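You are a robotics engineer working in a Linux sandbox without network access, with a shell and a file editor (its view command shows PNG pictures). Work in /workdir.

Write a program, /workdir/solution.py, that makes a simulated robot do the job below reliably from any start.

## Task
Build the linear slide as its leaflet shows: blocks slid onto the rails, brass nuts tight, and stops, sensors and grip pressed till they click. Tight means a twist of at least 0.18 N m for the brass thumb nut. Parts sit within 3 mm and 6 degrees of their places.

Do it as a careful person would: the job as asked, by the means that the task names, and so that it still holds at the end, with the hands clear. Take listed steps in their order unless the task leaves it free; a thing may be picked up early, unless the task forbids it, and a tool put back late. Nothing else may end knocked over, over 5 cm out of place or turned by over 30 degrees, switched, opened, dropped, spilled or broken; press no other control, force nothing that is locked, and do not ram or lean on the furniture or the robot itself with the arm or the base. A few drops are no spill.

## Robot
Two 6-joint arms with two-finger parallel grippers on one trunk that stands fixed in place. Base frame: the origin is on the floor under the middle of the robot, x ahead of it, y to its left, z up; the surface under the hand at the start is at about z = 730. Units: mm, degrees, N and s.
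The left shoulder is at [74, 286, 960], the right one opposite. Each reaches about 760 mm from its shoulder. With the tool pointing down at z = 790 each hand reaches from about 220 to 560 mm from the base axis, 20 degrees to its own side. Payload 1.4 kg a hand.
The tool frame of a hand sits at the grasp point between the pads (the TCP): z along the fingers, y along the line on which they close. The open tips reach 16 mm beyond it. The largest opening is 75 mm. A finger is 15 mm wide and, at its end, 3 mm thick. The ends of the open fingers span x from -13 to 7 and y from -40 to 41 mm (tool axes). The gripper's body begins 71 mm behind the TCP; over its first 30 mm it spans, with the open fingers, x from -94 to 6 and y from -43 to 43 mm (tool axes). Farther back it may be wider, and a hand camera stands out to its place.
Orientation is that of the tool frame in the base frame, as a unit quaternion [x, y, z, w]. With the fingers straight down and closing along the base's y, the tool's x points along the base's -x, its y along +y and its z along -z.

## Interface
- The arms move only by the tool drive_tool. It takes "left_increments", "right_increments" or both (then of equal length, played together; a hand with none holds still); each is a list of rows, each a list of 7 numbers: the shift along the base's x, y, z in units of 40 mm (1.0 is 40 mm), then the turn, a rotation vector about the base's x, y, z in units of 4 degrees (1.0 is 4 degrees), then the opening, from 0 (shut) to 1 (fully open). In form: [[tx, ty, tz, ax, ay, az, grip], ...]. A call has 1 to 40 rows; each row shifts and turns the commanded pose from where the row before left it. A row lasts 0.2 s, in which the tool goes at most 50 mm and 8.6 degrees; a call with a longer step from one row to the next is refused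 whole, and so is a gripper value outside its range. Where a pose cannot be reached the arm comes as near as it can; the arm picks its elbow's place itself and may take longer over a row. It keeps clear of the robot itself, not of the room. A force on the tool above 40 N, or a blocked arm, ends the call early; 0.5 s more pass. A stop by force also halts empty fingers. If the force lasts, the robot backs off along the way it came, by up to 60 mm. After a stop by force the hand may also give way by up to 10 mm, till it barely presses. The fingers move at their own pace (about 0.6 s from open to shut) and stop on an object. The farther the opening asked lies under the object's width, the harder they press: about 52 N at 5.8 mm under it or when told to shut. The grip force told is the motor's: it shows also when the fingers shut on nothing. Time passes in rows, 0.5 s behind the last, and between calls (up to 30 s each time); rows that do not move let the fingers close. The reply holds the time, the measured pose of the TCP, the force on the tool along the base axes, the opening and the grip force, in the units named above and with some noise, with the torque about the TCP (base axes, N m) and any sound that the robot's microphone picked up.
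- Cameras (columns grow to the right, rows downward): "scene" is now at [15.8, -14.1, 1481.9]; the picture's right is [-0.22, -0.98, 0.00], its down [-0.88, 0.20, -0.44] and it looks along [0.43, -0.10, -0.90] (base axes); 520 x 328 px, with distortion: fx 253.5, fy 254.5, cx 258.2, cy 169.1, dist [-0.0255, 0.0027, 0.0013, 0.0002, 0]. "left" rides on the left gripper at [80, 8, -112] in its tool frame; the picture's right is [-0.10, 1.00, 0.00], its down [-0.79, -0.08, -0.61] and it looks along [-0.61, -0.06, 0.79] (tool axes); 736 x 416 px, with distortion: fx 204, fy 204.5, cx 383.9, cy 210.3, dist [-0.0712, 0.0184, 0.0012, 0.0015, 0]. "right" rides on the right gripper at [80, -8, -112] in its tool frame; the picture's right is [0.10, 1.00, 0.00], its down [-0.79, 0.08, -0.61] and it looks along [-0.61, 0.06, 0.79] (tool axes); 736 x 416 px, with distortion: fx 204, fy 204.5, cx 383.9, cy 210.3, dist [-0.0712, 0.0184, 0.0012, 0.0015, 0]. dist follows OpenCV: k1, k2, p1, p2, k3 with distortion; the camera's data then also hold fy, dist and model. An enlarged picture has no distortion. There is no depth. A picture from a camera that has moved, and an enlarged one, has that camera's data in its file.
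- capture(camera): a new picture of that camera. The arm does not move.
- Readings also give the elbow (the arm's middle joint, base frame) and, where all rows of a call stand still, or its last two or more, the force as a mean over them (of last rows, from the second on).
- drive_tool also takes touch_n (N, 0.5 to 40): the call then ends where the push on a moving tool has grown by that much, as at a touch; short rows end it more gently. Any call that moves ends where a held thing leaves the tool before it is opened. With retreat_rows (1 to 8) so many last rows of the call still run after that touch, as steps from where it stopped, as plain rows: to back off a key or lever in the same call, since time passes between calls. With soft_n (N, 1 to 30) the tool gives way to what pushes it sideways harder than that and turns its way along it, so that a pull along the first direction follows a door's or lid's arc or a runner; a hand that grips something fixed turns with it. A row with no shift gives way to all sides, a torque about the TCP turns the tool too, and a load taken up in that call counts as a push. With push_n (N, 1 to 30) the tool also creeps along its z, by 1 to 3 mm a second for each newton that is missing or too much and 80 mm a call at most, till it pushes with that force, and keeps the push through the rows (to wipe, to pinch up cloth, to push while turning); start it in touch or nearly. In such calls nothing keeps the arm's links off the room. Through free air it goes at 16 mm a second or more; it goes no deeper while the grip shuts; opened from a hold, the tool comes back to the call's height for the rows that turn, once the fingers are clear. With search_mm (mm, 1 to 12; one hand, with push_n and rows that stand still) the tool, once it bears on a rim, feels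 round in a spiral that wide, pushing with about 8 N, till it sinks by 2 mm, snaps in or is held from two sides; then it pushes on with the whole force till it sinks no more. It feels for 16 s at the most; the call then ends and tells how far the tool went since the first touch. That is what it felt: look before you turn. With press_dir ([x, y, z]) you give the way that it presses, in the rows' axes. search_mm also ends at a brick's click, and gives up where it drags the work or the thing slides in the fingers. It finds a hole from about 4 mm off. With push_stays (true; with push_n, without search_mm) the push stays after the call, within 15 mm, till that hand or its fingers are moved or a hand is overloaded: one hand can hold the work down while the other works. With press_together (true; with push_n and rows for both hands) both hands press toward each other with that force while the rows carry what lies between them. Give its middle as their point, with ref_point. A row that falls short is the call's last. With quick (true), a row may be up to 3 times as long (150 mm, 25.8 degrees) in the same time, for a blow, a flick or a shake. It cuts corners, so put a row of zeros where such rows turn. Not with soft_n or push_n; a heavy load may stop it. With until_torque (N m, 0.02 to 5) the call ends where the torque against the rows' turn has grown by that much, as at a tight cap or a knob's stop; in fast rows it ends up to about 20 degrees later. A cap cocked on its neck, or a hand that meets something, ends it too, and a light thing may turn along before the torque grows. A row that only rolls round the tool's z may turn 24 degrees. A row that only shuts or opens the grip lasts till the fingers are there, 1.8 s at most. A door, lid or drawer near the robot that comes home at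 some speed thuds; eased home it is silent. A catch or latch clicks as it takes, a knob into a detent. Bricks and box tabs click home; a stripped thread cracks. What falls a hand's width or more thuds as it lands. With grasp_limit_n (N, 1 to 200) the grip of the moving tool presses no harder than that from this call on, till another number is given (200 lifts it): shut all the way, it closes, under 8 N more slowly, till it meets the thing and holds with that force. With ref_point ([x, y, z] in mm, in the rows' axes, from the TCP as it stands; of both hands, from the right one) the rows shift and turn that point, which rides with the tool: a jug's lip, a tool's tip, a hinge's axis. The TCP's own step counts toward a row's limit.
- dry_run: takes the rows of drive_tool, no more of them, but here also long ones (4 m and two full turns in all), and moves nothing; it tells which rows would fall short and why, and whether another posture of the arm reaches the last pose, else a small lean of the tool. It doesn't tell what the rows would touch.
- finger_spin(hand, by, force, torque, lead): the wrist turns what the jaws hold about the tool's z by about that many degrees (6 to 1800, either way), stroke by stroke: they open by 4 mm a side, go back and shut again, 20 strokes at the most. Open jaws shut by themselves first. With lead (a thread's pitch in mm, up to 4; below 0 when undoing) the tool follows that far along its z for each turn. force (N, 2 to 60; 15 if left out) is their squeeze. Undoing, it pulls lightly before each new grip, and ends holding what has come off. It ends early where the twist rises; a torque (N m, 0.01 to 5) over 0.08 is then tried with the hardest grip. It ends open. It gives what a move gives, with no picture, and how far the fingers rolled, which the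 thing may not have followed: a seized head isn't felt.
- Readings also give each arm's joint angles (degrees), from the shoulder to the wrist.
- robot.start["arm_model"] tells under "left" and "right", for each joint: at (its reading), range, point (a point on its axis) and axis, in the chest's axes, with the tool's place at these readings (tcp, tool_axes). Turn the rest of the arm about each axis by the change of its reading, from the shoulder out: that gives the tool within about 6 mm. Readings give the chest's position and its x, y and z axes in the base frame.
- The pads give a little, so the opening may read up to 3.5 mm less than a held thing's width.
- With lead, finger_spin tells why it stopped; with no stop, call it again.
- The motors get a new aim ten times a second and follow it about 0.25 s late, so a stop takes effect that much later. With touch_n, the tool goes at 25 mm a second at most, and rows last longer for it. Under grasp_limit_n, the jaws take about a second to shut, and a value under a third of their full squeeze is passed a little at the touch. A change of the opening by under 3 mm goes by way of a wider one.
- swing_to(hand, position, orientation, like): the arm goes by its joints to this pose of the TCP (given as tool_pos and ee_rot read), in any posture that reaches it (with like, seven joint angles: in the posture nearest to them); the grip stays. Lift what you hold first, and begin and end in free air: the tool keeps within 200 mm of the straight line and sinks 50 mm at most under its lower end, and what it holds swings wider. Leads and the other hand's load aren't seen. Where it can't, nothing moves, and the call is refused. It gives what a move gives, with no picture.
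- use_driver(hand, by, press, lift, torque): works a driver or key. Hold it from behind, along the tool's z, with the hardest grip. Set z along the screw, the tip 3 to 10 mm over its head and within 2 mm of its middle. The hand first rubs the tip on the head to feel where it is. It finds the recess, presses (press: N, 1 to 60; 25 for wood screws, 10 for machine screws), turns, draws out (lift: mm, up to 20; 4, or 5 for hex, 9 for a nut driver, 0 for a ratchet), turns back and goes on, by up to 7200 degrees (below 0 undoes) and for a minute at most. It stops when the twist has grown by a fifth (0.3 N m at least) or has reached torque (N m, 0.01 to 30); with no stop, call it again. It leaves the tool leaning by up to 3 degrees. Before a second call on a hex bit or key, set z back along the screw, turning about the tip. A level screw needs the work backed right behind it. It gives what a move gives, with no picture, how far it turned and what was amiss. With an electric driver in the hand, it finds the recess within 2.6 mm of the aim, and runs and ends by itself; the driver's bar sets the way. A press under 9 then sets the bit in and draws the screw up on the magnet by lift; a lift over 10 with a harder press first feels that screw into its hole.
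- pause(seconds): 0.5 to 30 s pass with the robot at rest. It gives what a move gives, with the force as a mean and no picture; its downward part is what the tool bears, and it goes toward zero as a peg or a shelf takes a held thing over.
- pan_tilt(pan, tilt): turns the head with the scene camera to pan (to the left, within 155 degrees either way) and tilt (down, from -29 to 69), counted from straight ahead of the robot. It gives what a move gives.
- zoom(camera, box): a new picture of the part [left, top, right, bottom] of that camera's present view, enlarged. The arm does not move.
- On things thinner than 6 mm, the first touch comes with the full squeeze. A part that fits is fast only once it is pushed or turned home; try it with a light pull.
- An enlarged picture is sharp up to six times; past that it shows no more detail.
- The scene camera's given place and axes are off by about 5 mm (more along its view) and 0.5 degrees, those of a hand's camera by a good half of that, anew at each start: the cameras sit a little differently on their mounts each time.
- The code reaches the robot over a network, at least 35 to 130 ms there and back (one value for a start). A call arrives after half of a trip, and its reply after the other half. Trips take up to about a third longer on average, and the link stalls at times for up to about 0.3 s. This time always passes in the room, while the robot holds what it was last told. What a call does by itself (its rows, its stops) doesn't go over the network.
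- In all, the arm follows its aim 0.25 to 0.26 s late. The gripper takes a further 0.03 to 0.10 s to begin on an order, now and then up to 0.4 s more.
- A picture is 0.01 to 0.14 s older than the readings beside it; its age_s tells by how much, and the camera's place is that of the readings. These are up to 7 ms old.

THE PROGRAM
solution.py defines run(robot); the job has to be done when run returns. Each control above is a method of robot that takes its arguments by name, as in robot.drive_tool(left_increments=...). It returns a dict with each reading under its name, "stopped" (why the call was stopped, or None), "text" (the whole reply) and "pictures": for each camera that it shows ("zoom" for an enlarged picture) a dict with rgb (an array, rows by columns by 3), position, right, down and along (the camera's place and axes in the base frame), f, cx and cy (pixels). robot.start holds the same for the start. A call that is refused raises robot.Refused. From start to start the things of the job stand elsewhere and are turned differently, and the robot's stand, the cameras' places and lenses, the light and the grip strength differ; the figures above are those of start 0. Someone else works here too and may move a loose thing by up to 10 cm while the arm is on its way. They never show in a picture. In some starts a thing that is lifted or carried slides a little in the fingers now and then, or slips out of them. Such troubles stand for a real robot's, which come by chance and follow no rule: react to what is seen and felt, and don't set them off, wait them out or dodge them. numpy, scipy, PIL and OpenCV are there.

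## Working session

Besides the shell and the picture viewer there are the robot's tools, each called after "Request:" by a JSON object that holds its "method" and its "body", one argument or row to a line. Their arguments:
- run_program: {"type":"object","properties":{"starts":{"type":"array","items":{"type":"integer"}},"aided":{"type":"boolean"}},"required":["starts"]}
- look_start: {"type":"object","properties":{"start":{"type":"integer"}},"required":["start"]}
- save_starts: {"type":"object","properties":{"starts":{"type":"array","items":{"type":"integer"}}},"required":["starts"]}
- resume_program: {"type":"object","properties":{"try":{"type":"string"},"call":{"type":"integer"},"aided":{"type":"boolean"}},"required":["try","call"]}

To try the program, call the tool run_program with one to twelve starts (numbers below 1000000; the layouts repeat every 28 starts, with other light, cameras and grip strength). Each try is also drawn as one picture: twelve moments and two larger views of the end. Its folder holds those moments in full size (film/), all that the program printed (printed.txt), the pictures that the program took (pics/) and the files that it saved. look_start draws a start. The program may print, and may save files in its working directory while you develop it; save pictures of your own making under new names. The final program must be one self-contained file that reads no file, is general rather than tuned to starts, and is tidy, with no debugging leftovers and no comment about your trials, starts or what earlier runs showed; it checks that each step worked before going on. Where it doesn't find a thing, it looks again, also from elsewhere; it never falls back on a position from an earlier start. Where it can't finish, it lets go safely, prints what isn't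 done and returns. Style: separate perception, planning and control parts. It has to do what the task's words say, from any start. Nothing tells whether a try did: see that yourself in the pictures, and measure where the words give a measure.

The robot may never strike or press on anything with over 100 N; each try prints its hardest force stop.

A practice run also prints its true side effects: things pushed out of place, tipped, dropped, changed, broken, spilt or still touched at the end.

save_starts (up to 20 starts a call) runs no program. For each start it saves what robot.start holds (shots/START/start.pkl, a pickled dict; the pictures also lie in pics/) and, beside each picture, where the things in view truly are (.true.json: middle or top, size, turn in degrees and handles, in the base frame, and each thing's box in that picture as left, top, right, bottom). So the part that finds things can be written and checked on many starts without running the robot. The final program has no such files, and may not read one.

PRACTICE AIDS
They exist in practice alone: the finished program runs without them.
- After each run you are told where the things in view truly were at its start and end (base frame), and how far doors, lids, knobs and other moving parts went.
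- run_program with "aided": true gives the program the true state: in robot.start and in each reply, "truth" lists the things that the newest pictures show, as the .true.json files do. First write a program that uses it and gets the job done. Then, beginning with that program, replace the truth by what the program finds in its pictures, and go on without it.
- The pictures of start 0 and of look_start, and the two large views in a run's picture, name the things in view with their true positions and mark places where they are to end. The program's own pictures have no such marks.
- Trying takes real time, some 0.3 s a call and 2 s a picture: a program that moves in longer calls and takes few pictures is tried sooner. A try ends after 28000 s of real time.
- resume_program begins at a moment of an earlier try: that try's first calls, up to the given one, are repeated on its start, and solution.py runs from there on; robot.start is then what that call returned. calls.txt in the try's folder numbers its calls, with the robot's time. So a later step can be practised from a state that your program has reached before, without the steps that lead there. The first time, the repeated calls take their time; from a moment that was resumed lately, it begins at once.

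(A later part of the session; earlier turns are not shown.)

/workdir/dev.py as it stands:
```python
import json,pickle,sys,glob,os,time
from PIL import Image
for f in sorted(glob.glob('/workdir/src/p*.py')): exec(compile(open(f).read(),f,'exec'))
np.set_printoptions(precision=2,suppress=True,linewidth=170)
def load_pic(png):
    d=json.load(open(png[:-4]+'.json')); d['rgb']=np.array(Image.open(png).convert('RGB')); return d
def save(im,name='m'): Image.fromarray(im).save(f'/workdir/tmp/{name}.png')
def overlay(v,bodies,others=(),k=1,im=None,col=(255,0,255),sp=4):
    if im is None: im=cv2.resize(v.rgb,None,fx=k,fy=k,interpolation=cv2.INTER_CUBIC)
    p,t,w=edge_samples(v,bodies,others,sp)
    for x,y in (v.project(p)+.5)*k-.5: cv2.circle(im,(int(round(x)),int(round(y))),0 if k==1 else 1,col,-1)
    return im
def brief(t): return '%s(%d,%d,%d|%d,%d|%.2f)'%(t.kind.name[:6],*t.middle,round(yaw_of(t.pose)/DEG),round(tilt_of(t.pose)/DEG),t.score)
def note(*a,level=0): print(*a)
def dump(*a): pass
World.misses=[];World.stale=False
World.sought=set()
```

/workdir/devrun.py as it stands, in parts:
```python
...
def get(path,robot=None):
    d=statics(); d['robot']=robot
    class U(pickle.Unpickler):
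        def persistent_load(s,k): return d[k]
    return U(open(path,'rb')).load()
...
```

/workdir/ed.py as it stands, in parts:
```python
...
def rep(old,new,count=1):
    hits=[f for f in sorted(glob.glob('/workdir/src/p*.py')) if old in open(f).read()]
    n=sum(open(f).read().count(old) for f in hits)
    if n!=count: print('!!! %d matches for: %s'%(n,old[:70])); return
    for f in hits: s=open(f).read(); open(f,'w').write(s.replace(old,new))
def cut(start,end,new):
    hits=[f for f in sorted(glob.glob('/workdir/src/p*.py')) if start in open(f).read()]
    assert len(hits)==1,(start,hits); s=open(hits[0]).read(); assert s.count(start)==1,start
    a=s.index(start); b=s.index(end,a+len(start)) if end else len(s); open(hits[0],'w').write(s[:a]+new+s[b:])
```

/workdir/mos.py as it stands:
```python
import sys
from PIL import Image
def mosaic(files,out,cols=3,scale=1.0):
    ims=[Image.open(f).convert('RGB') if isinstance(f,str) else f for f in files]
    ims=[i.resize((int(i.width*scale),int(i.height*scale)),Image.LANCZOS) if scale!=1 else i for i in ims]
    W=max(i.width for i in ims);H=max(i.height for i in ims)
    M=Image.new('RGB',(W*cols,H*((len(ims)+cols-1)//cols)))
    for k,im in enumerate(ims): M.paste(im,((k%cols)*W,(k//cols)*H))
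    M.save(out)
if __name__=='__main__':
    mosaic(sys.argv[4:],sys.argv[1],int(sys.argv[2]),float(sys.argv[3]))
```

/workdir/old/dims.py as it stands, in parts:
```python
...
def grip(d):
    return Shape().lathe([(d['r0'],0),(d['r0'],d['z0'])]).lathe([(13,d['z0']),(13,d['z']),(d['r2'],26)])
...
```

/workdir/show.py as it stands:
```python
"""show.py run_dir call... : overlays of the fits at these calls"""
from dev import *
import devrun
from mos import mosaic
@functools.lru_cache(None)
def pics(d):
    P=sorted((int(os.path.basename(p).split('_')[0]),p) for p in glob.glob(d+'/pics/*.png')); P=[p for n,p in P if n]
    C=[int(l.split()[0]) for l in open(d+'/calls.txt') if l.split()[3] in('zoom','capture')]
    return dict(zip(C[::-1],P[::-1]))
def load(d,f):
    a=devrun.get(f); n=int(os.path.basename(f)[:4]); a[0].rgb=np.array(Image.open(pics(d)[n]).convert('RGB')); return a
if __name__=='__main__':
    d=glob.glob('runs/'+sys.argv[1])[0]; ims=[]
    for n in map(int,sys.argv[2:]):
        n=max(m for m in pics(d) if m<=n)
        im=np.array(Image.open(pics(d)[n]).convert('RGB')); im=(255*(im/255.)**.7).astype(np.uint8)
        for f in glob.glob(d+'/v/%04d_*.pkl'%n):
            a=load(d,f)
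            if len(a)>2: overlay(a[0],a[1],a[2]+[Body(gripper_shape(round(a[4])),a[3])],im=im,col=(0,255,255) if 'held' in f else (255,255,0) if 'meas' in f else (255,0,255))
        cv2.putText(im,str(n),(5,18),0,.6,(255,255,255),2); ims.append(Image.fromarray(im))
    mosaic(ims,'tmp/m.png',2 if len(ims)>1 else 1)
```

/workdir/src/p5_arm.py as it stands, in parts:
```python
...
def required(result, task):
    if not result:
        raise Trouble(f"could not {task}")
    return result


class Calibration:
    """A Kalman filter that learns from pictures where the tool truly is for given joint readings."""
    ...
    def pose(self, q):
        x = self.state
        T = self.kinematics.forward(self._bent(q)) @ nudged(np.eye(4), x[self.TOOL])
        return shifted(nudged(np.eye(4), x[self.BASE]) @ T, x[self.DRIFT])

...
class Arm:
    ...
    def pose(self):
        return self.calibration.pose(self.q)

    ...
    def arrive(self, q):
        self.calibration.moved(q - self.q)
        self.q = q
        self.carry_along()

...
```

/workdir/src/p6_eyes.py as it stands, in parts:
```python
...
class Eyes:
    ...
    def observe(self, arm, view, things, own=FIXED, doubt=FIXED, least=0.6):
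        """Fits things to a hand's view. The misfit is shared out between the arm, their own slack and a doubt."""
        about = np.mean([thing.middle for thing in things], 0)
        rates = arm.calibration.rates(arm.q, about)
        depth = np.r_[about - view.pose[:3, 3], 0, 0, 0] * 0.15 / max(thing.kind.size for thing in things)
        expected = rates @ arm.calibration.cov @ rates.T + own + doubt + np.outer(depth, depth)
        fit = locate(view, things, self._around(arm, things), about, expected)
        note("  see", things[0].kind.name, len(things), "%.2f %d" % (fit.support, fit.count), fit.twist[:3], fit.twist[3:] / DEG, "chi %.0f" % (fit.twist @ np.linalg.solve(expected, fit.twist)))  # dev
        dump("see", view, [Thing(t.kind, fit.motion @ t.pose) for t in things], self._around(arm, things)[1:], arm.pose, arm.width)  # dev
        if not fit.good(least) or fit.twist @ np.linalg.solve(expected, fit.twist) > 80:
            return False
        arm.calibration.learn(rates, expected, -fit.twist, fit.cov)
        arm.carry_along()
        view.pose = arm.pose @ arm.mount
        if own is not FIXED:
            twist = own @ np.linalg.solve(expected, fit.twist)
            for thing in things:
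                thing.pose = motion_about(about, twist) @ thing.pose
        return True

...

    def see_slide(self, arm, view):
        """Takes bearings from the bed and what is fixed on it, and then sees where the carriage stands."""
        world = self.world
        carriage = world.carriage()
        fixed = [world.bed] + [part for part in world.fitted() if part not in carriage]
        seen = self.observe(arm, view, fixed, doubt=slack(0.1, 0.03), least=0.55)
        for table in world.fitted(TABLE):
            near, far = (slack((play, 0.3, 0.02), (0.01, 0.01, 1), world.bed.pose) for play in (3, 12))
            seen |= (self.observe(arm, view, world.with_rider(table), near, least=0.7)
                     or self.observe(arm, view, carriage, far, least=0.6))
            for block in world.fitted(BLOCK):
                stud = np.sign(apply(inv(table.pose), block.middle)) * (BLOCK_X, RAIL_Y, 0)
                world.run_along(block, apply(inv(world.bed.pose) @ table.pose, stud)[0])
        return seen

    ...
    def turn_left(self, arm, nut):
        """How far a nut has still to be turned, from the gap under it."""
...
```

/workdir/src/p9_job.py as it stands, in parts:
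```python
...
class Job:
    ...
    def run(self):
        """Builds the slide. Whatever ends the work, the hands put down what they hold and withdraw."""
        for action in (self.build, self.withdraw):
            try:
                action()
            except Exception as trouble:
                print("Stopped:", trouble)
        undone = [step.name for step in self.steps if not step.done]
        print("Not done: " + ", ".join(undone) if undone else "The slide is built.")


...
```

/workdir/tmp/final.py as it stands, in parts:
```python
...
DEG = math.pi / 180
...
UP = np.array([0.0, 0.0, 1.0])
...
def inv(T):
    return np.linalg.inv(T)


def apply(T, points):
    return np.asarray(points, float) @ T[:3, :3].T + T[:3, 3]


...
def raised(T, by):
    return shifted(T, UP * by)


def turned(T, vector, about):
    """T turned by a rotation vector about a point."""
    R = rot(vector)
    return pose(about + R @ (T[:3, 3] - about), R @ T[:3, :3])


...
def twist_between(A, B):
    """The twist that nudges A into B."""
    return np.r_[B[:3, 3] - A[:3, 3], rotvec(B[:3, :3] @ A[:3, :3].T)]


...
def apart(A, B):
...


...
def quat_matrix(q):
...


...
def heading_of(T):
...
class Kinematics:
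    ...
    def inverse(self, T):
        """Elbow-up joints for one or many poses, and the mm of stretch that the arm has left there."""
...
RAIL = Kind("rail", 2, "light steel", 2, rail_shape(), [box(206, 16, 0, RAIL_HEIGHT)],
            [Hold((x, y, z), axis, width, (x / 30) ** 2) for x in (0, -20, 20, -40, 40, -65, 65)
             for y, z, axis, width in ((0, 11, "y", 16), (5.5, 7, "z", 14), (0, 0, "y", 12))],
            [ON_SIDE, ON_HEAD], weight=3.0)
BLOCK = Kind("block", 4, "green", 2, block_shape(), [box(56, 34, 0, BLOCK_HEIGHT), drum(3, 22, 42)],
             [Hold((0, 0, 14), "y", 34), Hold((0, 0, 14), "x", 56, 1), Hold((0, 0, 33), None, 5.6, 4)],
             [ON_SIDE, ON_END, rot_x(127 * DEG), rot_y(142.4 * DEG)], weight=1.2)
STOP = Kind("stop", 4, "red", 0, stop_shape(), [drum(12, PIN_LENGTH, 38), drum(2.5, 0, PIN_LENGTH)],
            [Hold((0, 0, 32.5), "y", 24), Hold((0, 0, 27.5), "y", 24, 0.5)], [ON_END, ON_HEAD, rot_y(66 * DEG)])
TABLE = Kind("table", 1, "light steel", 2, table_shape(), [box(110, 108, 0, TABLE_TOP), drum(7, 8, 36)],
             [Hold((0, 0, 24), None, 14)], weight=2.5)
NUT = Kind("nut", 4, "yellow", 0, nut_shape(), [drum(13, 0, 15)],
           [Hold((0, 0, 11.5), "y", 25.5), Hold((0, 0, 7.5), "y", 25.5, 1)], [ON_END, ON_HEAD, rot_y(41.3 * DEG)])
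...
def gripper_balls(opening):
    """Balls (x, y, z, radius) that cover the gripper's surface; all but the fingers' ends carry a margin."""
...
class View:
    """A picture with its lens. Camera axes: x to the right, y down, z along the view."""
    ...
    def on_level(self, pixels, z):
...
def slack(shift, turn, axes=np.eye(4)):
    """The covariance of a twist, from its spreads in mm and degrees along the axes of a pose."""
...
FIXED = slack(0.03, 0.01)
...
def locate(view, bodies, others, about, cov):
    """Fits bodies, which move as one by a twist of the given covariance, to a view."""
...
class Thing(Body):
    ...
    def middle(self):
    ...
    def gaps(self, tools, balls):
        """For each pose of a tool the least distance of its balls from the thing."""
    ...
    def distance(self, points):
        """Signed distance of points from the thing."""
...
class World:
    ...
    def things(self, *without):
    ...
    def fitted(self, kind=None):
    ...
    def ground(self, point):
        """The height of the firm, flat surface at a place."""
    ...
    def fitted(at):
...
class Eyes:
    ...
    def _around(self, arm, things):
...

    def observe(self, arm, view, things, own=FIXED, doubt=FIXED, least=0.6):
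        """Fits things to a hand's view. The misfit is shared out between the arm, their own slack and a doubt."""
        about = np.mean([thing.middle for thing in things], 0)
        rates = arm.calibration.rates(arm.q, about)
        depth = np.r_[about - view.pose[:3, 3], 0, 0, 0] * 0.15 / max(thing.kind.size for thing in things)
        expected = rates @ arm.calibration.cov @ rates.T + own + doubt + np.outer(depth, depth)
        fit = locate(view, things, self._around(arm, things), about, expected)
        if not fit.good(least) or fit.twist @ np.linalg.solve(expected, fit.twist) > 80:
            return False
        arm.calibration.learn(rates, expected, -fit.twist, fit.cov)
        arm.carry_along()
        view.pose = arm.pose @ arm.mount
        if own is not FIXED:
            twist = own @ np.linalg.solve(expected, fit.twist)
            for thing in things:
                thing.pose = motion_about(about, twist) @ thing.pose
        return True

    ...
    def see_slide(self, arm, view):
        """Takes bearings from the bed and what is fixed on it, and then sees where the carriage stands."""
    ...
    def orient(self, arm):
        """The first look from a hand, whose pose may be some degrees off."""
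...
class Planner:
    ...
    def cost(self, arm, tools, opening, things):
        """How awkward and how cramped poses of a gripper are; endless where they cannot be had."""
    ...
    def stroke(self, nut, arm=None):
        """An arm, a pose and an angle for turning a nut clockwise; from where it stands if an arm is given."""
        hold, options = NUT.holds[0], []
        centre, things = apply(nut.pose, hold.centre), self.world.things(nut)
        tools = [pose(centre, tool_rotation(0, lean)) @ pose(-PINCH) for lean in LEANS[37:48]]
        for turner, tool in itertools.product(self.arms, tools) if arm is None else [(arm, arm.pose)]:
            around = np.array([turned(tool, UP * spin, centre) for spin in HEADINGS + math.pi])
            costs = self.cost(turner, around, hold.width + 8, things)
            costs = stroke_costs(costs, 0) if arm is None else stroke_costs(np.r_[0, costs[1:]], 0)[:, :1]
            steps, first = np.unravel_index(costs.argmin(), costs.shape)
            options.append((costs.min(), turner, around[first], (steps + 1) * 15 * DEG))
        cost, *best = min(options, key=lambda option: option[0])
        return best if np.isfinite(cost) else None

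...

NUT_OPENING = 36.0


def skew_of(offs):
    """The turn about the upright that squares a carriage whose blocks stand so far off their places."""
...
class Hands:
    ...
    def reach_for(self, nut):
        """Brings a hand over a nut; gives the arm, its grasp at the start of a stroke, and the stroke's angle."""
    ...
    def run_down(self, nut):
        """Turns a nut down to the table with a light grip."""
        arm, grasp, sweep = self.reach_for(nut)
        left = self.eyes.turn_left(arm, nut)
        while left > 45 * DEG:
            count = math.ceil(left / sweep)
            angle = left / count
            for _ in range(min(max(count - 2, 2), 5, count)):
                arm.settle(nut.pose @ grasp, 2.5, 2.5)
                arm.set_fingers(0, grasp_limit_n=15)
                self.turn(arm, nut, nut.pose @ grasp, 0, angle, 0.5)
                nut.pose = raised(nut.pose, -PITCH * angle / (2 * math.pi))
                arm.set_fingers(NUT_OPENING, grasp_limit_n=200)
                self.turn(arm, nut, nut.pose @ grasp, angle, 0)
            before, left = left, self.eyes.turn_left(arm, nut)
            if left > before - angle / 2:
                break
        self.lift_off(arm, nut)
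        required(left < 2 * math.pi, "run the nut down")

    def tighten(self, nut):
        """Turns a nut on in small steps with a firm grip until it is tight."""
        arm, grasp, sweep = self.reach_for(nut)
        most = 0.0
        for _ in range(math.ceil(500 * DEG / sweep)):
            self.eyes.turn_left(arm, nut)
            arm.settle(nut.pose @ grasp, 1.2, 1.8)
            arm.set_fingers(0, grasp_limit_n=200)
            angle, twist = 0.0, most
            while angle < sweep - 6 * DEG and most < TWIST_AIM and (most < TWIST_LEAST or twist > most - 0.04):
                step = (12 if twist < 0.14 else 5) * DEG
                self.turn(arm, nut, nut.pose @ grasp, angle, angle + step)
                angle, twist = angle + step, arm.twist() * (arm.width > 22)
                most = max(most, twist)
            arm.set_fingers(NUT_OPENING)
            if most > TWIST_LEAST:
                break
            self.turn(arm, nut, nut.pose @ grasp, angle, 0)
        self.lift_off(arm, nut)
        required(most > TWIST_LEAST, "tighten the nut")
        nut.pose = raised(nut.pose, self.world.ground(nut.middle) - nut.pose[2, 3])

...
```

View /workdir/tmp/m.png

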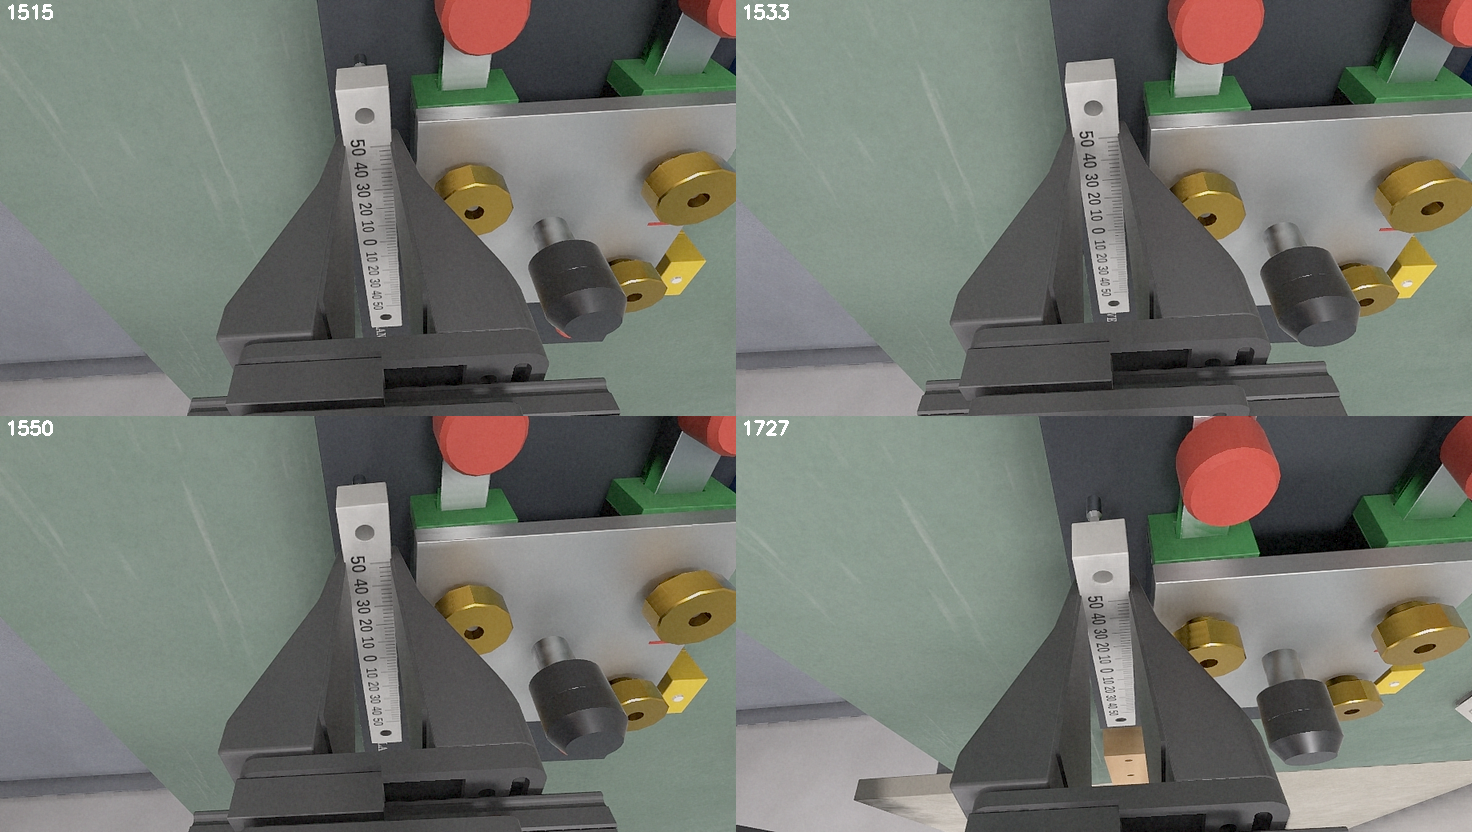

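```bash
cd /workdir && cat runs/04[478]*/log.txt | awk '$3=="see"&&$4=="bed"{n++; c=$NF; if($6<0.55)f++; else if(c>80)a++; else if(c>40)b++; else if(c>25)d++; else if(c>15)e++}END{print n,"low",f,">80",a,">40",b,">25",d,">15",e}'; cat > c34.py <<'E'
"""replays the left hand's pictures of 049_start146 through see_slide"""
from show import *
import dev
d='runs/049_start146'
job=devrun.get('runs/048_start90/v/state0720.pkl'); w=job.world; arm=job.hands.arms[0]; eyes=job.eyes
v0=View(load_pic(d+'/pics/000_left.png')); m=pose((80,8,-112),None)
told=arm.mount.copy()
import pickle
S=pickle.load(open(glob.glob('shots/1*/start.pkl')[0],'rb')); told=inv(pose(S['left_tool_pos'],quat_matrix(S['left_ee_rot'])))@View(S['pictures']['left']).told
arm.mount=told; arm.calibration=Calibration(arm.kinematics); arm.calibration.cov[15:18,15:18]*=9; arm.held=None; arm.width=30
w.parts=[p for p in w.fitted() if p.kind in (RAIL,BLOCK,STOP,TABLE)]; allp=w.parts; w.parts=[]; w.holder=None
def view_of(n):
    v=View(load_pic(pics(d)[n])); arm.arrive(arm.kinematics.inverse(v.told@inv(told))[0]); v.pose=arm.pose@arm.mount; return v
L=[]
dev.note=lambda *a,level=0: L.append(a)
eyes.look=lambda arm,*a: view_of(15)
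print(eyes.orient(arm),L[-1]); w.parts=allp; b0=w.bed.pose.copy()
for n in sorted(pics(d)):
    if 540<n<int(sys.argv[2]):
        v=view_of(n); s=v.on_level([(v.width/2,v.height/2)],775)[0]
        if w.bed.distance(s)>45: continue
        L.clear(); ok=eyes.see_slide(arm,v)
        if n>int(sys.argv[1]) and (n<1000 or n>1360): print(n,ok,*[' '.join(map(str,(a[3],a[4].round(1),a[5].round(1),a[6]))) for a in L if a[1]=='bed'],*([] if apart(b0,w.bed.pose)==0 else [(twist_between(b0,w.bed.pose)*[1,1,1,0,0,57])[[0,1,5]].round(1)]))
E
./P c34.py 690 1530 | cut -c1-150
```

```text
5479 low 12 >80  >40  >25 1 >15 14Traceback (most recent call last):
  File "/workdir/c34.py", line 17, in <module>
    print(eyes.orient(arm),L[-1]); w.parts=allp; b0=w.bed.pose.copy()
          ~~~~~~~~~~~^^^^^
  File "/workdir/src/p6_eyes.py", line 242, in orient
    view, world = self.look(arm), self.world
                  ~~~~~~~~~^^^^^
  File "/workdir/c34.py", line 16, in <lambda>
    eyes.look=lambda arm,*a: view_of(15)
                             ~~~~~~~^^^^
  File "/workdir/c34.py", line 13, in view_of
    v=View(load_pic(pics(d)[n])); arm.arrive(arm.kinematics.inverse(v.told@inv(told))[0]); v.pose=arm.pose@arm.mount; return v
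                    ~~~~~~~^^^
KeyError: 15
```

```bash
cd /workdir && grep capture runs/049_start146/calls.txt | head -5; sed -i 's/view_of(15)/view_of(13)/' c34.py; ./P c34.py 690 1530 | cut -c1-150
```

```text
6 8.5 s capture
13 28.0 s capture
14 28.3 s capture
19 36.6 s capture
20 37.0 s capture
False ('orient', 'left', [0.0, 0.0, 0.0, 0.0, 0.0], array([0., 0., 0.]), array([0., 0., 0.]))
695 True 0.87 238 [ 1.2 -1.2  1.1] [-0.2 -0.2  0. ] chi 24
699 True 0.69 118 [-0.1 -0.  -0.9] [0.1 0.  0. ] chi 1
704 True 0.97 288 [ 0.2 -0.   1.1] [-0.   0.1  0. ] chi 3
726 True 0.95 283 [-0.3 -1.2  0.9] [-0.  -0.1 -0. ] chi 5
749 True 0.97 273 [-0.4  0.3 -0.7] [0.1 0.1 0.1] chi 5
779 True 0.98 276 [-0.3  0.1 -0.1] [0.1 0.1 0.1] chi 2
795 True 0.46 280 [-0.2 -0.6 -0.1] [ 0.   0.  -0.1] chi 3
806 True 0.46 284 [-0.8 -0.3 -0.4] [ 0.1  0.1 -0.1] chi 6
812 True 0.46 268 [-0.5  1.  -0.9] [0.1 0.1 0. ] chi 8
829 True 0.63 324 [-0.6  0.7 -0.4] [ 0.3  0.4 -0.7] chi 16
831 True 0.75 283 [-0.6 -0.8 -0.7] [ 0.   0.  -0.3] chi 6
836 True 0.78 260 [-0.1 -0.3 -0.2] [ 0.  -0.  -0.2] chi 2
844 True 0.53 339 [-3.8 -1.1 -0.2] [-0.3  0.2 -0.9] chi 33
849 True 0.72 332 [-0.9 -0.5 -0.4] [ 0.2  0.2 -0.5] chi 8
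875 True 0.68 254 [0.6 0.4 1.5] [ 0.1 -0.1 -0.1] chi 8
901 True 0.75 227 [-0.5 -0.1  0.2] [ 0.   0.  -0.1] chi 2
912 True 0.80 225 [-0.  -0.1  0.1] [ 0.  -0.  -0.1] chi 1
918 True 0.80 228 [ 0.1 -0.2  0.2] [-0.  -0.  -0.1] chi 1
934 True 0.50 607 [-0.8 -0.4 -0.9] [ 0.1  0.2 -0.4] chi 5
936 True 0.45 582 [-0.7  0.8 -0.9] [ 0.1  0.2 -0.2] chi 6
941 True 0.46 574 [-1.1  0.4 -0.8] [ 0.1  0.2 -0.2] chi 15
953 True 0.54 381 [-2.9 -3.5 -0.5] [ 0.   0.  -0.7] chi 15
957 True 0.55 609 [-1.7 -0.3 -1. ] [ 0.3  0.2 -0.6] chi 14
959 True 0.46 589 [-1.3 -1.  -0.8] [ 0.1  0.2 -0.4] chi 8
964 True 0.46 571 [-0.8  0.6 -0.7] [ 0.1  0.2 -0.2] chi 10
972 True 0.59 319 [-3.1 -2.4 -2.2] [ 0.1  0.1 -0.7] chi 21
977 True 0.57 615 [-1.7 -0.4 -0.5] [ 0.1  0.4 -0.5] chi 10
1365 False 0.06 500 [3.1 0.2 2.2] [-0.1 -0.3  0.1] chi 10
1372 False 0.09 439 [2.1 0.1 1.5] [-0.1 -0.2  0.1] chi 5
1375 False 0.08 572 [ 1.9 -1.3  0.5] [-0.2 -0.2  0. ] chi 5
1387 False 0.07 578 [-3.3  0.2 -1.7] [ 0.1  0.4 -0.1] chi 11
1392 True 0.86 405 [ 0.3 -0.1  0.3] [-0.  -0.1 -0.6] chi 14
1398 True 0.85 388 [1.1 1.1 1.5] [ 0.1 -0.2  0. ] chi 23
1401 True 0.96 265 [ 0.  -0.  -0.2] [ 0.2 -0.1 -0.5] chi 10
1403 True 0.99 191 [-0.6  1.1  0.1] [ 0.1  0.2 -0. ] chi 4
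1406 True 0.85 233 [0.3 0.3 1.5] [-0.  -0.2  0. ] chi 12
1411 True 0.99 347 [-2.3  0.   0.4] [ 0.2 -0.  -0.6] chi 17
1413 True 0.99 322 [-1.3 -1.5 -0.4] [-0.1  0.1 -0.2] chi 9
1418 True 0.99 303 [ 0.4  1.7 -0.4] [0.  0.  0.1] chi 5
1423 True 0.98 352 [-0.5 -0.5  1.5] [-0.  -0.1 -0.2] chi 10
1424 True 0.91 511 [ 0.1  0.2 -0. ] [-0.   0.1 -0.1] chi 2
1439 True 0.94 302 [0.8 2.  0.1] [ 0.2 -0.  -0.1] chi 5
1441 True 0.96 267 [ 0.1  0.9 -0.5] [ 0.1  0.  -0. ] chi 2
1446 True 0.90 253 [0.4 0.5 1. ] [ 0.  -0.1  0. ] chi 7
1449 True 0.90 273 [0.5 0.5 1. ] [ 0.  -0.1  0. ] chi 4
1463 True 0.95 245 [-0.9  1.   0.9] [ 0.1  0.1 -0.1] chi 4
1465 True 0.94 234 [-0.5  0.6 -0.6] [-0.  0.  0.] chi 3
1473 True 0.98 230 [0.7 0.3 1.2] [-0.1 -0.1  0. ] chi 18
1479 True 0.93 233 [-0.6  0.   0. ] [ 0.   0.  -0.1] chi 2
1490 True 0.96 236 [0.  0.2 0.8] [-0.  -0.  -0.1] chi 4
1493 True 1.00 157 [-1.2 -0.9  0. ] [ 0.   0.1 -0.2] chi 2
1500 True 0.97 151 [ 0.4 -0.2  1.3] [-0.1 -0.1 -0.1] chi 10
1501 True 0.92 248 [-0.3  0.6  0.1] [ 0.  -0.  -0.2] chi 4
1513 True 0.73 264 [-1.5  0.2 -0.8] [ 0.1  0.1 -0.2] chi 3
1515 True 0.71 242 [-0.4 -0.7 -0.3] [ 0.  -0.  -0.2] chi 3
1524 True 0.74 238 [ 0.1 -0.1  0.4] [-0.  -0.1 -0.1] chi 2
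1527 True 0.73 263 [-0.9 -0.6  0.6] [ 0.   0.  -0.2] chi 5
1529 True 0.73 255 [-0.  -0.1 -0.8] [-0.   0.  -0.1] chi 4
```

```bash
cd /workdir && sed -n '703,815p' runs/049_start146/calls.txt | awk '{printf "%s:%.1f%s ",$1,$2-t,substr($4,1,1); t=$2}'; echo; cat runs/04[478]*/log.txt | awk '$3=="see"&&$4=="bed"{h[int($6*20)/20]++}END{for(k in h)print k,h[k]}' | sort -n | tr '\n' ';'; echo; grep -n "strokes" runs/044_start62/log.txt | head -3;  grep -c STOPPED runs/044_start62/log.txt runs/037_start34/log.txt
```

```text
703:1058.5s 704:0.1z 705:1.8d 706:2.1d 707:3.9d 708:1.4d 709:4.0d 710:2.1d 711:3.8d 712:1.4d 713:4.1d 714:2.1d 715:3.8d 716:1.5d 717:3.8d 718:2.0d 719:3.9d 720:1.2d 721:3.8d 722:2.1d 723:3.8d 724:1.4d 725:4.0d 726:0.1z 727:2.1d 728:3.9d 729:1.2d 730:3.9d 731:2.0d 732:3.8d 733:1.5d 734:3.8d 735:2.0d 736:3.9d 737:1.4d 738:4.0d 739:2.3d 740:3.8d 741:1.4d 742:3.9d 743:1.2d 744:1.2d 745:2.0d 746:3.9d 747:1.4d 748:3.9d 749:0.1z 750:2.1d 751:3.8d 752:1.3d 753:3.9d 754:1.3d 755:2.0d 756:3.9d 757:1.4d 758:3.8d 759:1.2d 760:1.3d 761:1.4d 762:2.0d 763:3.8d 764:1.5d 765:3.8d 766:1.2d 767:1.2d 768:1.5d 769:1.8d 770:3.8d 771:1.7d 772:3.8d 773:1.2d 774:1.3d 775:2.2d 776:3.8d 777:1.5d 778:4.1d 779:0.1z 780:1.3d 781:2.0d 782:3.9d 783:1.2d 784:3.8d 785:1.3d 786:2.0d 787:3.8d 788:1.5d 789:3.8d 790:1.2d 791:2.0d 792:3.9d 793:1.4d 794:4.0d 795:0.2z 796:1.3d 797:2.0d 798:3.5d 799:1.4d 800:3.4d 801:1.5d 802:2.2d 803:3.5d 804:1.4d 805:3.5d 806:0.1z 807:1.3d 808:2.0d 809:2.9d 810:1.4d 811:3.0d 812:0.2z 813:1.7d 814:4.2d 815:0.8s 
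0 7;0.25 1;0.3 2;0.45 1;0.5 1;0.65 2;0.7 5;0.75 31;0.8 106;0.85 544;0.9 2368;0.95 2359;1 52;
1391:0|558 736 strokes left 40.00 30.00 105.00
1660:0|688 1024 strokes left 50.00 30.00 105.00
1973:0|836 1330 strokes left 10.00 75.00 195.00
runs/044_start62/log.txt:1
runs/037_start34/log.txt:0
```

```bash
cd /workdir && ls runs/044_start62/v | grep state | tr '\n' ' '; cat > tmp/b.py <<'E'
from dev import *
import devrun
fs=sorted(glob.glob('runs/044_start62/v/state*')); f=[f for f in fs if int(f[-8:-4])>700][0]
job=devrun.get(f); w=job.world; pl=job.hands.planner
nut=w.fitted(NUT); nut=min(nut,key=lambda n:n.middle[1]); print(nut.pose[:3,3]); low=nut.pose.copy()
for up in (5.3,0):
    nut.pose=raised(low,up); arm,tool,sweep=pl.stroke(nut); print(arm.hand,-math.asin(tool[2,0])/DEG,heading_of(tool)/DEG,sweep/DEG)
    for dz in (0,up):
        tools=np.array([raised(turned(tool,-UP*a,nut.middle),-dz) for a in np.linspace(0,sweep,22)])
        for t in w.things(nut):
            g=t.gaps(tools,gripper_balls(36))
            if g.min()<7: print(dz,t.kind.name,g.round(1))
E
./P tmp/b.py
```

```text
state0022.pkl state0050.pkl state0087.pkl state0116.pkl state0172.pkl state0230.pkl state0253.pkl state0301.pkl state0365.pkl state0371.pkl state0408.pkl state0435.pkl state0472.pkl state0503.pkl state0509.pkl state0531.pkl state0658.pkl state0804.pkl state0925.pkl state1039.pkl state1134.pkl state1164.pkl state1165.pkl state1196.pkl state1224.pkl state1252.pkl [593.89  52.6  775.94]
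left 44.99999999999999 29.99999999999999 105.0
0 table [8.5 6.4 5.2 4.9 5.  5.5 7.  8.9 8.9 8.9 8.9 8.9 8.9 8.9 8.9 8.9 8.9 8.9 8.9 8.9 7.4 5.7]
5.3 table [3.6 3.6 1.7 0.4 0.7 2.4 3.6 3.6 3.6 3.6 3.6 3.6 3.6 3.6 3.6 3.6 3.6 3.6 3.6 3.6 3.6 2.8]
left 39.99999999999999 15.000000000000009 90.0
0 table [2.1 2.5 3.7 3.7 3.7 3.7 3.7 3.7 3.7 3.7 3.7 3.7 3.7 3.7 3.7 3.7 3.7 3.7 3.7 3.7 3.7 3.7]
0 table [2.1 2.5 3.7 3.7 3.7 3.7 3.7 3.7 3.7 3.7 3.7 3.7 3.7 3.7 3.7 3.7 3.7 3.7 3.7 3.7 3.7 3.7]
```

```bash
cd /workdir && cat > tmp/e.py <<'E'
from ed import *
rep("""        centre, things = apply(nut.pose, hold.centre), self.world.things(nut)
""","""        centre, things = apply(nut.pose, hold.centre), self.world.things(nut)
        sinking = nut.pose[2, 3] - self.world.ground(centre) if arm is None else 0
""")
rep("""            costs = self.cost(turner, around, hold.width + 8, things)
""","""            costs = self.cost(turner, raised(around, -sinking), hold.width + 8, things)
""")
rep("""        \"\"\"Turns a nut down to the table with a light grip.\"\"\"
        arm, grasp, sweep = self.reach_for(nut)
        left = self.eyes.turn_left(arm, nut)
""","""        \"\"\"Turns a nut down with a light grip, as far as the gap under it can be trusted.\"\"\"
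        arm, grasp, sweep = self.reach_for(nut)
        left = self.eyes.turn_left(arm, nut) - LAST_TURN
""")
rep("""            before, left = left, self.eyes.turn_left(arm, nut)
""","""            before, left = left, self.eyes.turn_left(arm, nut) - LAST_TURN
""")
rep("""        required(left < 2 * math.pi, "run the nut down")
""","""        required(left < 1.2 * math.pi, "run the nut down")
""")
rep("""NUT_OPENING = 36.0
""","""NUT_OPENING = 36.0
# This much of a nut's way down is left to be turned by feel.
LAST_TURN = 130 * DEG
""")
rep("math.ceil(500 * DEG / sweep)","math.ceil(650 * DEG / sweep)")
cut("    def see_slide(self, arm, view):","        for table in world.fitted(TABLE):","""    def see_bed(self, arm, view):
        \"\"\"Takes bearings from the bed and what is fixed on it. A poor fit may mean that the bed has been pushed.\"\"\"
        world, bed, carriage = self.world, self.world.bed.pose, self.world.carriage()
        fixed, doubt = [world.bed] + [part for part in world.fitted() if part not in carriage], slack(0.1, 0.03)
        tries = ((FIXED, 0.8), (slack((4, 4, 0), (0, 0, 2)), 0.87), (FIXED, 0.55))
        seen = any(self.observe(arm, view, fixed, own, doubt, least) for own, least in tries)
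        for part in carriage:
            part.pose = world.bed.pose @ inv(bed) @ part.pose
        return seen

    def see_slide(self, arm, view):
        \"\"\"As see_bed, and then sees where the carriage stands.\"\"\"
        world, seen = self.world, self.see_bed(arm, view)
""")
rep("or self.observe(arm, view, carriage, far, least=0.6))","or self.observe(arm, view, world.carriage(), far, least=0.6))")
rep("""                print("Stopped:", trouble)
""","""                print("Stopped:", trouble)
                note(__import__("traceback").format_exc())  # dev
""")
E
cat ed.py; ./P tmp/e.py; grep -n -A24 "def see_bed" src/p6_eyes.py | tail -14; ./P c34.py 770 1530 | cut -c1-150
```

```text
import glob
def rep(old,new,count=1):
    hits=[f for f in sorted(glob.glob('/workdir/src/p*.py')) if old in open(f).read()]
    n=sum(open(f).read().count(old) for f in hits)
    if n!=count: print('!!! %d matches for: %s'%(n,old[:70])); return
    for f in hits: s=open(f).read(); open(f,'w').write(s.replace(old,new))
def cut(start,end,new):
    hits=[f for f in sorted(glob.glob('/workdir/src/p*.py')) if start in open(f).read()]
    assert len(hits)==1,(start,hits); s=open(hits[0]).read(); assert s.count(start)==1,start
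    a=s.index(start); b=s.index(end,a+len(start)) if end else len(s); open(hits[0],'w').write(s[:a]+new+s[b:])
171-        """As see_bed, and then sees where the carriage stands."""
172-        world, seen = self.world, self.see_bed(arm, view)
173-        for table in world.fitted(TABLE):
174-            near, far = (slack((play, 0.3, 0.02), (0.01, 0.01, 1), world.bed.pose) for play in (3, 12))
175-            seen |= (self.observe(arm, view, world.with_rider(table), near, least=0.7)
176-                     or self.observe(arm, view, world.carriage(), far, least=0.6))
177-            for block in world.fitted(BLOCK):
178-                stud = np.sign(apply(inv(table.pose), block.middle)) * (BLOCK_X, RAIL_Y, 0)
179-                world.run_along(block, apply(inv(world.bed.pose) @ table.pose, stud)[0])
180-        return seen
181-
182-    def see_runners(self, arm, view):
183-        """As see_slide, and also sees where each block stands whose stud is bare."""
184-        world, seen = self.world, self.see_slide(arm, view)
False ('orient', 'left', [0.0, 0.0, 0.0, 0.0, 0.0], array([0., 0., 0.]), array([0., 0., 0.]))
779 True 0.98 276 [-0.3  0.1 -0.1] [0.1 0.1 0.1] chi 2
795 True 0.46 280 [-0.2 -0.6 -0.1] [ 0.   0.  -0.1] chi 3 0.71 279 [-2.8  0.3  0. ] [ 0.   0.1 -1.9] chi 2 0.46 280 [-0.2 -0.6 -0.1] [ 0.   0.  -0.1] 
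806 True 0.46 284 [-0.8 -0.3 -0.4] [ 0.1  0.1 -0.1] chi 6 0.71 286 [-1.6  0.5  0.1] [-0.1 -0.1 -1.7] chi 3 0.46 284 [-0.8 -0.3 -0.4] [ 0.1  0.1 -0.1] 
812 True 0.46 268 [-0.5  1.  -0.9] [0.1 0.1 0. ] chi 8 0.67 257 [-2.5  1.8 -0.8] [ 0.1  0.2 -1.8] chi 8 0.46 268 [-0.5  1.  -0.9] [0.1 0.1 0. ] chi 8
829 True 0.63 324 [-0.6  0.7 -0.4] [ 0.3  0.4 -0.7] chi 16 0.81 324 [-1.6  1.4 -0.7] [ 0.2  0.2 -1.5] chi 2 0.63 324 [-0.6  0.7 -0.4] [ 0.3  0.4 -0.7]
831 True 0.75 283 [-0.6 -0.8 -0.7] [ 0.   0.  -0.3] chi 6 0.83 283 [-0.9 -0.9 -0.8] [ 0.   0.  -0.8] chi 2 0.75 283 [-0.6 -0.8 -0.7] [ 0.   0.  -0.3] 
836 True 0.78 260 [-0.1 -0.3 -0.2] [ 0.  -0.  -0.2] chi 2 0.84 260 [-0.3 -0.1 -0.4] [ 0.  -0.  -0.5] chi 1 0.78 260 [-0.1 -0.3 -0.2] [ 0.  -0.  -0.2] 
844 True 0.53 339 [-3.8 -1.1 -0.2] [-0.3  0.2 -0.9] chi 33 0.73 374 [-3.8 -0.7  0.5] [-0.1  0.1 -1.6] chi 2 0.53 339 [-3.8 -1.1 -0.2] [-0.3  0.2 -0.9]
849 True 0.72 332 [-0.9 -0.5 -0.4] [ 0.2  0.2 -0.5] chi 8 0.89 332 [-1.7  0.3 -0.3] [-0.  -0.  -1.3] chi 1 [-1.7  0.5 -1.3]
875 True 0.71 242 [0.1 1.5 0.6] [0.1 0.  0. ] chi 3 0.79 247 [0.9 1.5 1.5] [-0.2 -0.1  0.4] chi 7 0.71 242 [0.1 1.5 0.6] [0.1 0.  0. ] chi 3 [-1.7  0.
901 True 0.77 234 [ 0.4 -0.2  0.5] [-0.1 -0.1  0. ] chi 2 0.84 234 [-0.1 -0.1  0.9] [-0.1 -0.1  0.1] chi 3 0.77 234 [ 0.4 -0.2  0.5] [-0.1 -0.1  0. ] 
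912 True 0.86 235 [-0.3 -0.   0.4] [-0.1  0.   0.1] chi 3 [-1.7  0.5 -1.3]
918 True 0.89 233 [ 0.1 -0.1  0.3] [-0.1 -0.1  0. ] chi 1 [-1.7  0.5 -1.3]
934 True 0.84 610 [-0.5  0.2  0.2] [-0.2  0.1 -0.2] chi 7 [-1.7  0.5 -1.3]
936 True 0.83 584 [-0.1  0.3 -0.9] [-0.  -0.  -0.1] chi 6 [-1.7  0.5 -1.3]
941 True 0.83 572 [-0.7 -0.6 -0.6] [-0.1  0.1 -0.1] chi 8 [-1.7  0.5 -1.3]
953 True 0.66 384 [-0.5 -2.  -0.7] [-0.1 -0.  -0.3] chi 3 0.65 375 [-0.5 -2.2 -0.6] [-0.1 -0.  -0.4] chi 1 0.66 384 [-0.5 -2.  -0.7] [-0.1 -0.  -0.3] 
957 True 0.85 608 [-0.9 -0.1 -0. ] [-0.2  0.1 -0.2] chi 5 [-1.7  0.5 -1.3]
959 True 0.83 589 [-0.4 -1.4 -0.6] [-0.1 -0.  -0.1] chi 6 [-1.7  0.5 -1.3]
964 True 0.81 575 [ 0.5  1.  -0.5] [0. 0. 0.] chi 8 [-1.7  0.5 -1.3]
972 True 0.72 302 [-0.6 -0.4 -1.4] [ 0.1  0.1 -0.2] chi 4 0.72 301 [-0.4 -0.2 -1.2] [ 0.2  0.1 -0.3] chi 3 0.72 302 [-0.6 -0.4 -1.4] [ 0.1  0.1 -0.2] 
977 True 0.80 610 [-0.8 -0.4 -0.2] [-0.1  0.1 -0.2] chi 3 0.81 610 [-0.8 -0.5 -0.2] [-0.2  0.1 -0.3] chi 1 0.80 610 [-0.8 -0.4 -0.2] [-0.1  0.1 -0.2] 
1365 False 0.05 480 [2.3 2.1 1.7] [ 0.  -0.2  0.2] chi 8 0.10 488 [7.3 6.5 0.4] [ 0.  -0.   2.9] chi 8 0.05 480 [2.3 2.1 1.7] [ 0.  -0.2  0.2] chi 8 [
1372 False 0.09 439 [2.1 0.2 1.6] [-0.  -0.2  0.1] chi 5 0.15 454 [5.7 1.4 0.9] [-0.  -0.1  3.4] chi 6 0.09 439 [2.1 0.2 1.6] [-0.  -0.2  0.1] chi 5 [
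1375 False 0.11 554 [-1.9  0.  -1.1] [ 0.   0.2 -0. ] chi 4 0.30 519 [ 0.7 12.  -0.9] [ 0.1  0.1 -3. ] chi 12 0.11 554 [-1.9  0.  -1.1] [ 0.   0.2 -0.
1387 False 0.11 565 [-0.7  2.7 -0.4] [0.3 0.2 0.1] chi 5 0.18 554 [-4.4  8.2  0.1] [ 0.   0.  -2.3] chi 6 0.11 565 [-0.7  2.7 -0.4] [0.3 0.2 0.1] chi 
1392 True 0.93 403 [-0.6 -0.   0.1] [ 0.1  0.  -0.3] chi 2 [-1.7  0.5 -1.3]
1398 True 0.91 381 [1.1 1.  1.6] [ 0.  -0.2  0.1] chi 24 [-1.7  0.5 -1.3]
1401 True 0.97 264 [ 0.7  0.8 -0.1] [ 0.2 -0.1 -0.1] chi 3 [-1.7  0.5 -1.3]
1403 True 0.97 188 [-0.7  0.8 -0. ] [0.  0.2 0. ] chi 3 [-1.7  0.5 -1.3]
1406 True 0.83 225 [0.4 0.1 1.3] [-0.  -0.2 -0. ] chi 10 [-1.7  0.5 -1.3]
1411 True 0.99 347 [-0.8  0.2 -0.4] [ 0.2  0.1 -0.1] chi 1 [-1.7  0.5 -1.3]
1413 True 0.99 323 [-1.1 -1.4 -0.5] [-0.   0.1 -0.2] chi 7 [-1.7  0.5 -1.3]
1418 True 0.98 303 [ 0.5  1.6 -0.5] [0.  0.  0.2] chi 5 [-1.7  0.5 -1.3]
1423 True 0.98 349 [-0.2 -0.4  1.3] [ 0.  -0.1 -0.1] chi 6 [-1.7  0.5 -1.3]
1424 True 0.90 511 [ 0.   0.1 -0.1] [-0.  0. -0.] chi 1 [-1.7  0.5 -1.3]
1439 True 0.92 303 [0.8 1.9 0.4] [0.1 0.  0.1] chi 3 [-1.7  0.5 -1.3]
1441 True 0.91 266 [ 0.1  0.9 -0.4] [0.1 0.  0. ] chi 1 [-1.7  0.5 -1.3]
1446 True 0.87 250 [0.3 0.3 1. ] [ 0.  -0.1  0. ] chi 7 [-1.7  0.5 -1.3]
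1449 True 0.88 270 [0.5 0.6 1. ] [ 0.  -0.1  0.1] chi 5 [-1.7  0.5 -1.3]
1463 True 0.95 246 [0.5 1.  1. ] [0.1 0.  0.1] chi 2 [-1.7  0.5 -1.3]
1465 True 0.93 238 [-0.2  0.4 -0.7] [-0.   0.1  0.1] chi 2 [-1.7  0.5 -1.3]
1473 True 0.98 233 [0.8 0.1 1.3] [-0.1 -0.1  0.1] chi 19 [-1.7  0.5 -1.3]
1479 True 0.93 236 [-0.5 -0.  -0. ] [ 0.  0. -0.] chi 1 [-1.7  0.5 -1.3]
1490 True 0.96 235 [0.2 0.3 0.8] [ 0. -0.  0.] chi 3 [-1.7  0.5 -1.3]
1493 True 1.00 155 [-0.1 -0.2  0.2] [ 0.2 -0.1 -0.1] chi 2 [-1.7  0.5 -1.3]
1500 True 0.98 153 [ 0.4 -0.2  1.4] [-0.  -0.1 -0. ] chi 10 [-1.7  0.5 -1.3]
1501 True 0.92 255 [-0.4  0.3  0. ] [-0.   0.   0.1] chi 2 [-1.7  0.5 -1.3]
1513 True 0.77 265 [-1.1  1.1 -0.8] [0.1 0.1 0.1] chi 2 0.75 267 [-1.1  1.1 -0.7] [0.  0.1 0.1] chi 1 0.77 265 [-1.1  1.1 -0.8] [0.1 0.1 0.1] chi 2 [-
1515 True 0.74 247 [-0.3 -0.4 -0.3] [-0.  0. -0.] chi 1 0.75 247 [-0.3 -0.4 -0.3] [ 0.  -0.  -0.1] chi 0 0.74 247 [-0.3 -0.4 -0.3] [-0.  0. -0.] chi 1
1524 True 0.75 240 [ 0.2 -0.1  0.4] [-0.  -0.1  0. ] chi 1 0.69 240 [ 2.1  0.4 -0.1] [ 0.  -0.   1.2] chi 1 0.75 240 [ 0.2 -0.1  0.4] [-0.  -0.1  0. ]
1527 True 0.72 262 [-0.7 -0.2  0.6] [ 0.   0.  -0.1] chi 4 0.71 262 [1.  0.4 0.2] [0.  0.  1.1] chi 1 0.72 262 [-0.7 -0.2  0.6] [ 0.   0.  -0.1] chi 4
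1529 True 0.74 254 [ 0.   0.2 -0.8] [0. 0. 0.] chi 3 0.74 254 [-0.   0.2 -0.8] [-0.  0. -0.] chi 3 0.74 254 [ 0.   0.2 -0.8] [0. 0. 0.] chi 3 [-1.7  0
```

```bash
cd /workdir && cat > tmp/e.py <<'E'
from ed import *
cut("    def observe(self, arm, view, things","""        note("  see",""","""    def _fit(self, arm, view, things, cov):
        \"\"\"Fits things to a hand's view: their middle, the arm's rates there, the misfit to expect, and the fit.\"\"\"
        about = np.mean([thing.middle for thing in things], 0)
        rates = arm.calibration.rates(arm.q, about)
        depth = np.r_[about - view.pose[:3, 3], 0, 0, 0] * 0.15 / max(thing.kind.size for thing in things)
        expected = rates @ arm.calibration.cov @ rates.T + cov + np.outer(depth, depth)
        return about, rates, expected, locate(view, things, self._around(arm, things), about, expected)

    def observe(self, arm, view, things, own=FIXED, doubt=FIXED, least=0.6):
        \"\"\"Takes in a good fit of things. The misfit is shared out between the arm, their own slack and a doubt.\"\"\"
        about, rates, expected, fit = self._fit(arm, view, things, own + doubt)
""")
cut("        tries = ((FIXED, 0.8),","    def see_slide","""        if self.observe(arm, view, fixed, doubt=doubt, least=0.8):
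            return True
        better = max(self._fit(arm, view, fixed, doubt)[-1].support + 0.12, 0.68)
        if not self.observe(arm, view, fixed, slack((4, 4, 0), (0, 0, 2)), doubt, better):
            return self.observe(arm, view, fixed, doubt=doubt, least=0.55)
        note("BEDMOVE", twist_between(bed, world.bed.pose) * (1, 1, 1, 57, 57, 57))  # dev
        for part in carriage:
            part.pose = world.bed.pose @ inv(bed) @ part.pose
        return True

""")
E
./P tmp/e.py; sed -i "s/' '.join(map(str,(a\[3\],a\[4\].round(1),a\[5\].round(1),a\[6\])))/a[3][:4]/" c34.py; ./P c34.py 0 1530 | cut -c1-150 | sed 's/True //' | tr '\n' ';'
```

```text
False ('orient', 'left', [0.0, 0.0, 0.0, 0.0, 0.0], array([0., 0., 0.]), array([0., 0., 0.]));542 0.84;556 0.92;558 1.00;565 1.00;569 0.93;574 0.98;596 1.00;617 0.99;641 0.98;660 1.00;672 1.00;688 0.99;690 0.99;695 0.87;699 0.69 0.66 0.69;704 0.97;726 0.95;749 0.97;779 0.98;Traceback (most recent call last):
  File "/workdir/c34.py", line 23, in <module>
    if n>int(sys.argv[1]) and (n<1000 or n>1360): print(n,ok,*[a[3][:4] for a in L if a[1]=='bed'],*([] if apart(b0,w.bed.pose)==0 else [(twist_between(b0,w.bed.pose)*[1,1,1,0,0,57])[[0,1,5]].round(1)]))
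                                                                                      ^^^^^^^^^^^
ValueError: The truth value of an array with more than one element is ambiguous. Use a.any() or a.all()
```

```bash
cd /workdir && sed -i "s/if a\[1\]=='bed'/if a[0]=='  see' and a[1]=='bed'/" c34.py; ./P c34.py 780 1530 | cut -c1-150 | sed 's/True //' | awk '{k=index($0,"["); t=substr($0,k); if(k&&t==p)print substr($0,1,k-2); else print; p=t}' | tr '\n' ';'
```

```text
False ('orient', 'left', [0.0, 0.0, 0.0, 0.0, 0.0], array([0., 0., 0.]), array([0., 0., 0.]));795 0.46 0.71 [-2.7  0.2 -1.8];806 0.71 0.70 0.71;812 0.68 0.60 0.68;829 0.78 0.78 0.78;831 0.88;836 0.89;844 0.76 0.77 0.76;849 0.88;875 0.84;901 0.90;912 0.88;918 0.90;934 0.84;936 0.83;941 0.84;953 0.65 0.66 0.65;957 0.84;959 0.83;964 0.82;972 0.69 0.69 0.69;977 0.82;1365 False 0.05 0.11 0.05;1372 False 0.11 0.14 0.11;1375 False 0.10 0.30 0.10;1387 False 0.12 0.29 0.12;1392 0.93;1398 0.91;1401 0.98;1403 0.94;1406 0.82;1411 0.99;1413 1.00;1418 0.98;1423 0.98;1424 0.90;1439 0.91;1441 0.91;1446 0.86;1449 0.86;1463 0.95;1465 0.93;1473 0.98;1479 0.96;1490 0.95;1493 0.99;1500 0.99;1501 0.93;1513 0.77 0.75 0.77;1515 0.75 0.74 0.75;1524 0.73 0.69 0.73;1527 0.73 0.71 0.73;1529 0.75 0.74 0.75;
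```

```bash
cd /workdir && cat >> c34.py <<'E'
        if n in (779,806,1515,1524):
            im=(255*(v.rgb/255.)**.6).astype(np.uint8); fx=[w.bed]+[p for p in w.fitted() if p not in w.carriage()]
            overlay(v,fx,eyes._around(arm,fx),im=im); globals().setdefault('ims',[]).append(Image.fromarray(im))
mosaic(ims,'tmp/m.png',2)
E
./P c34.py 2000 1530
```

```text
False ('orient', 'left', [0.0, 0.0, 0.0, 0.0, 0.0], array([0., 0., 0.]), array([0., 0., 0.]))
```

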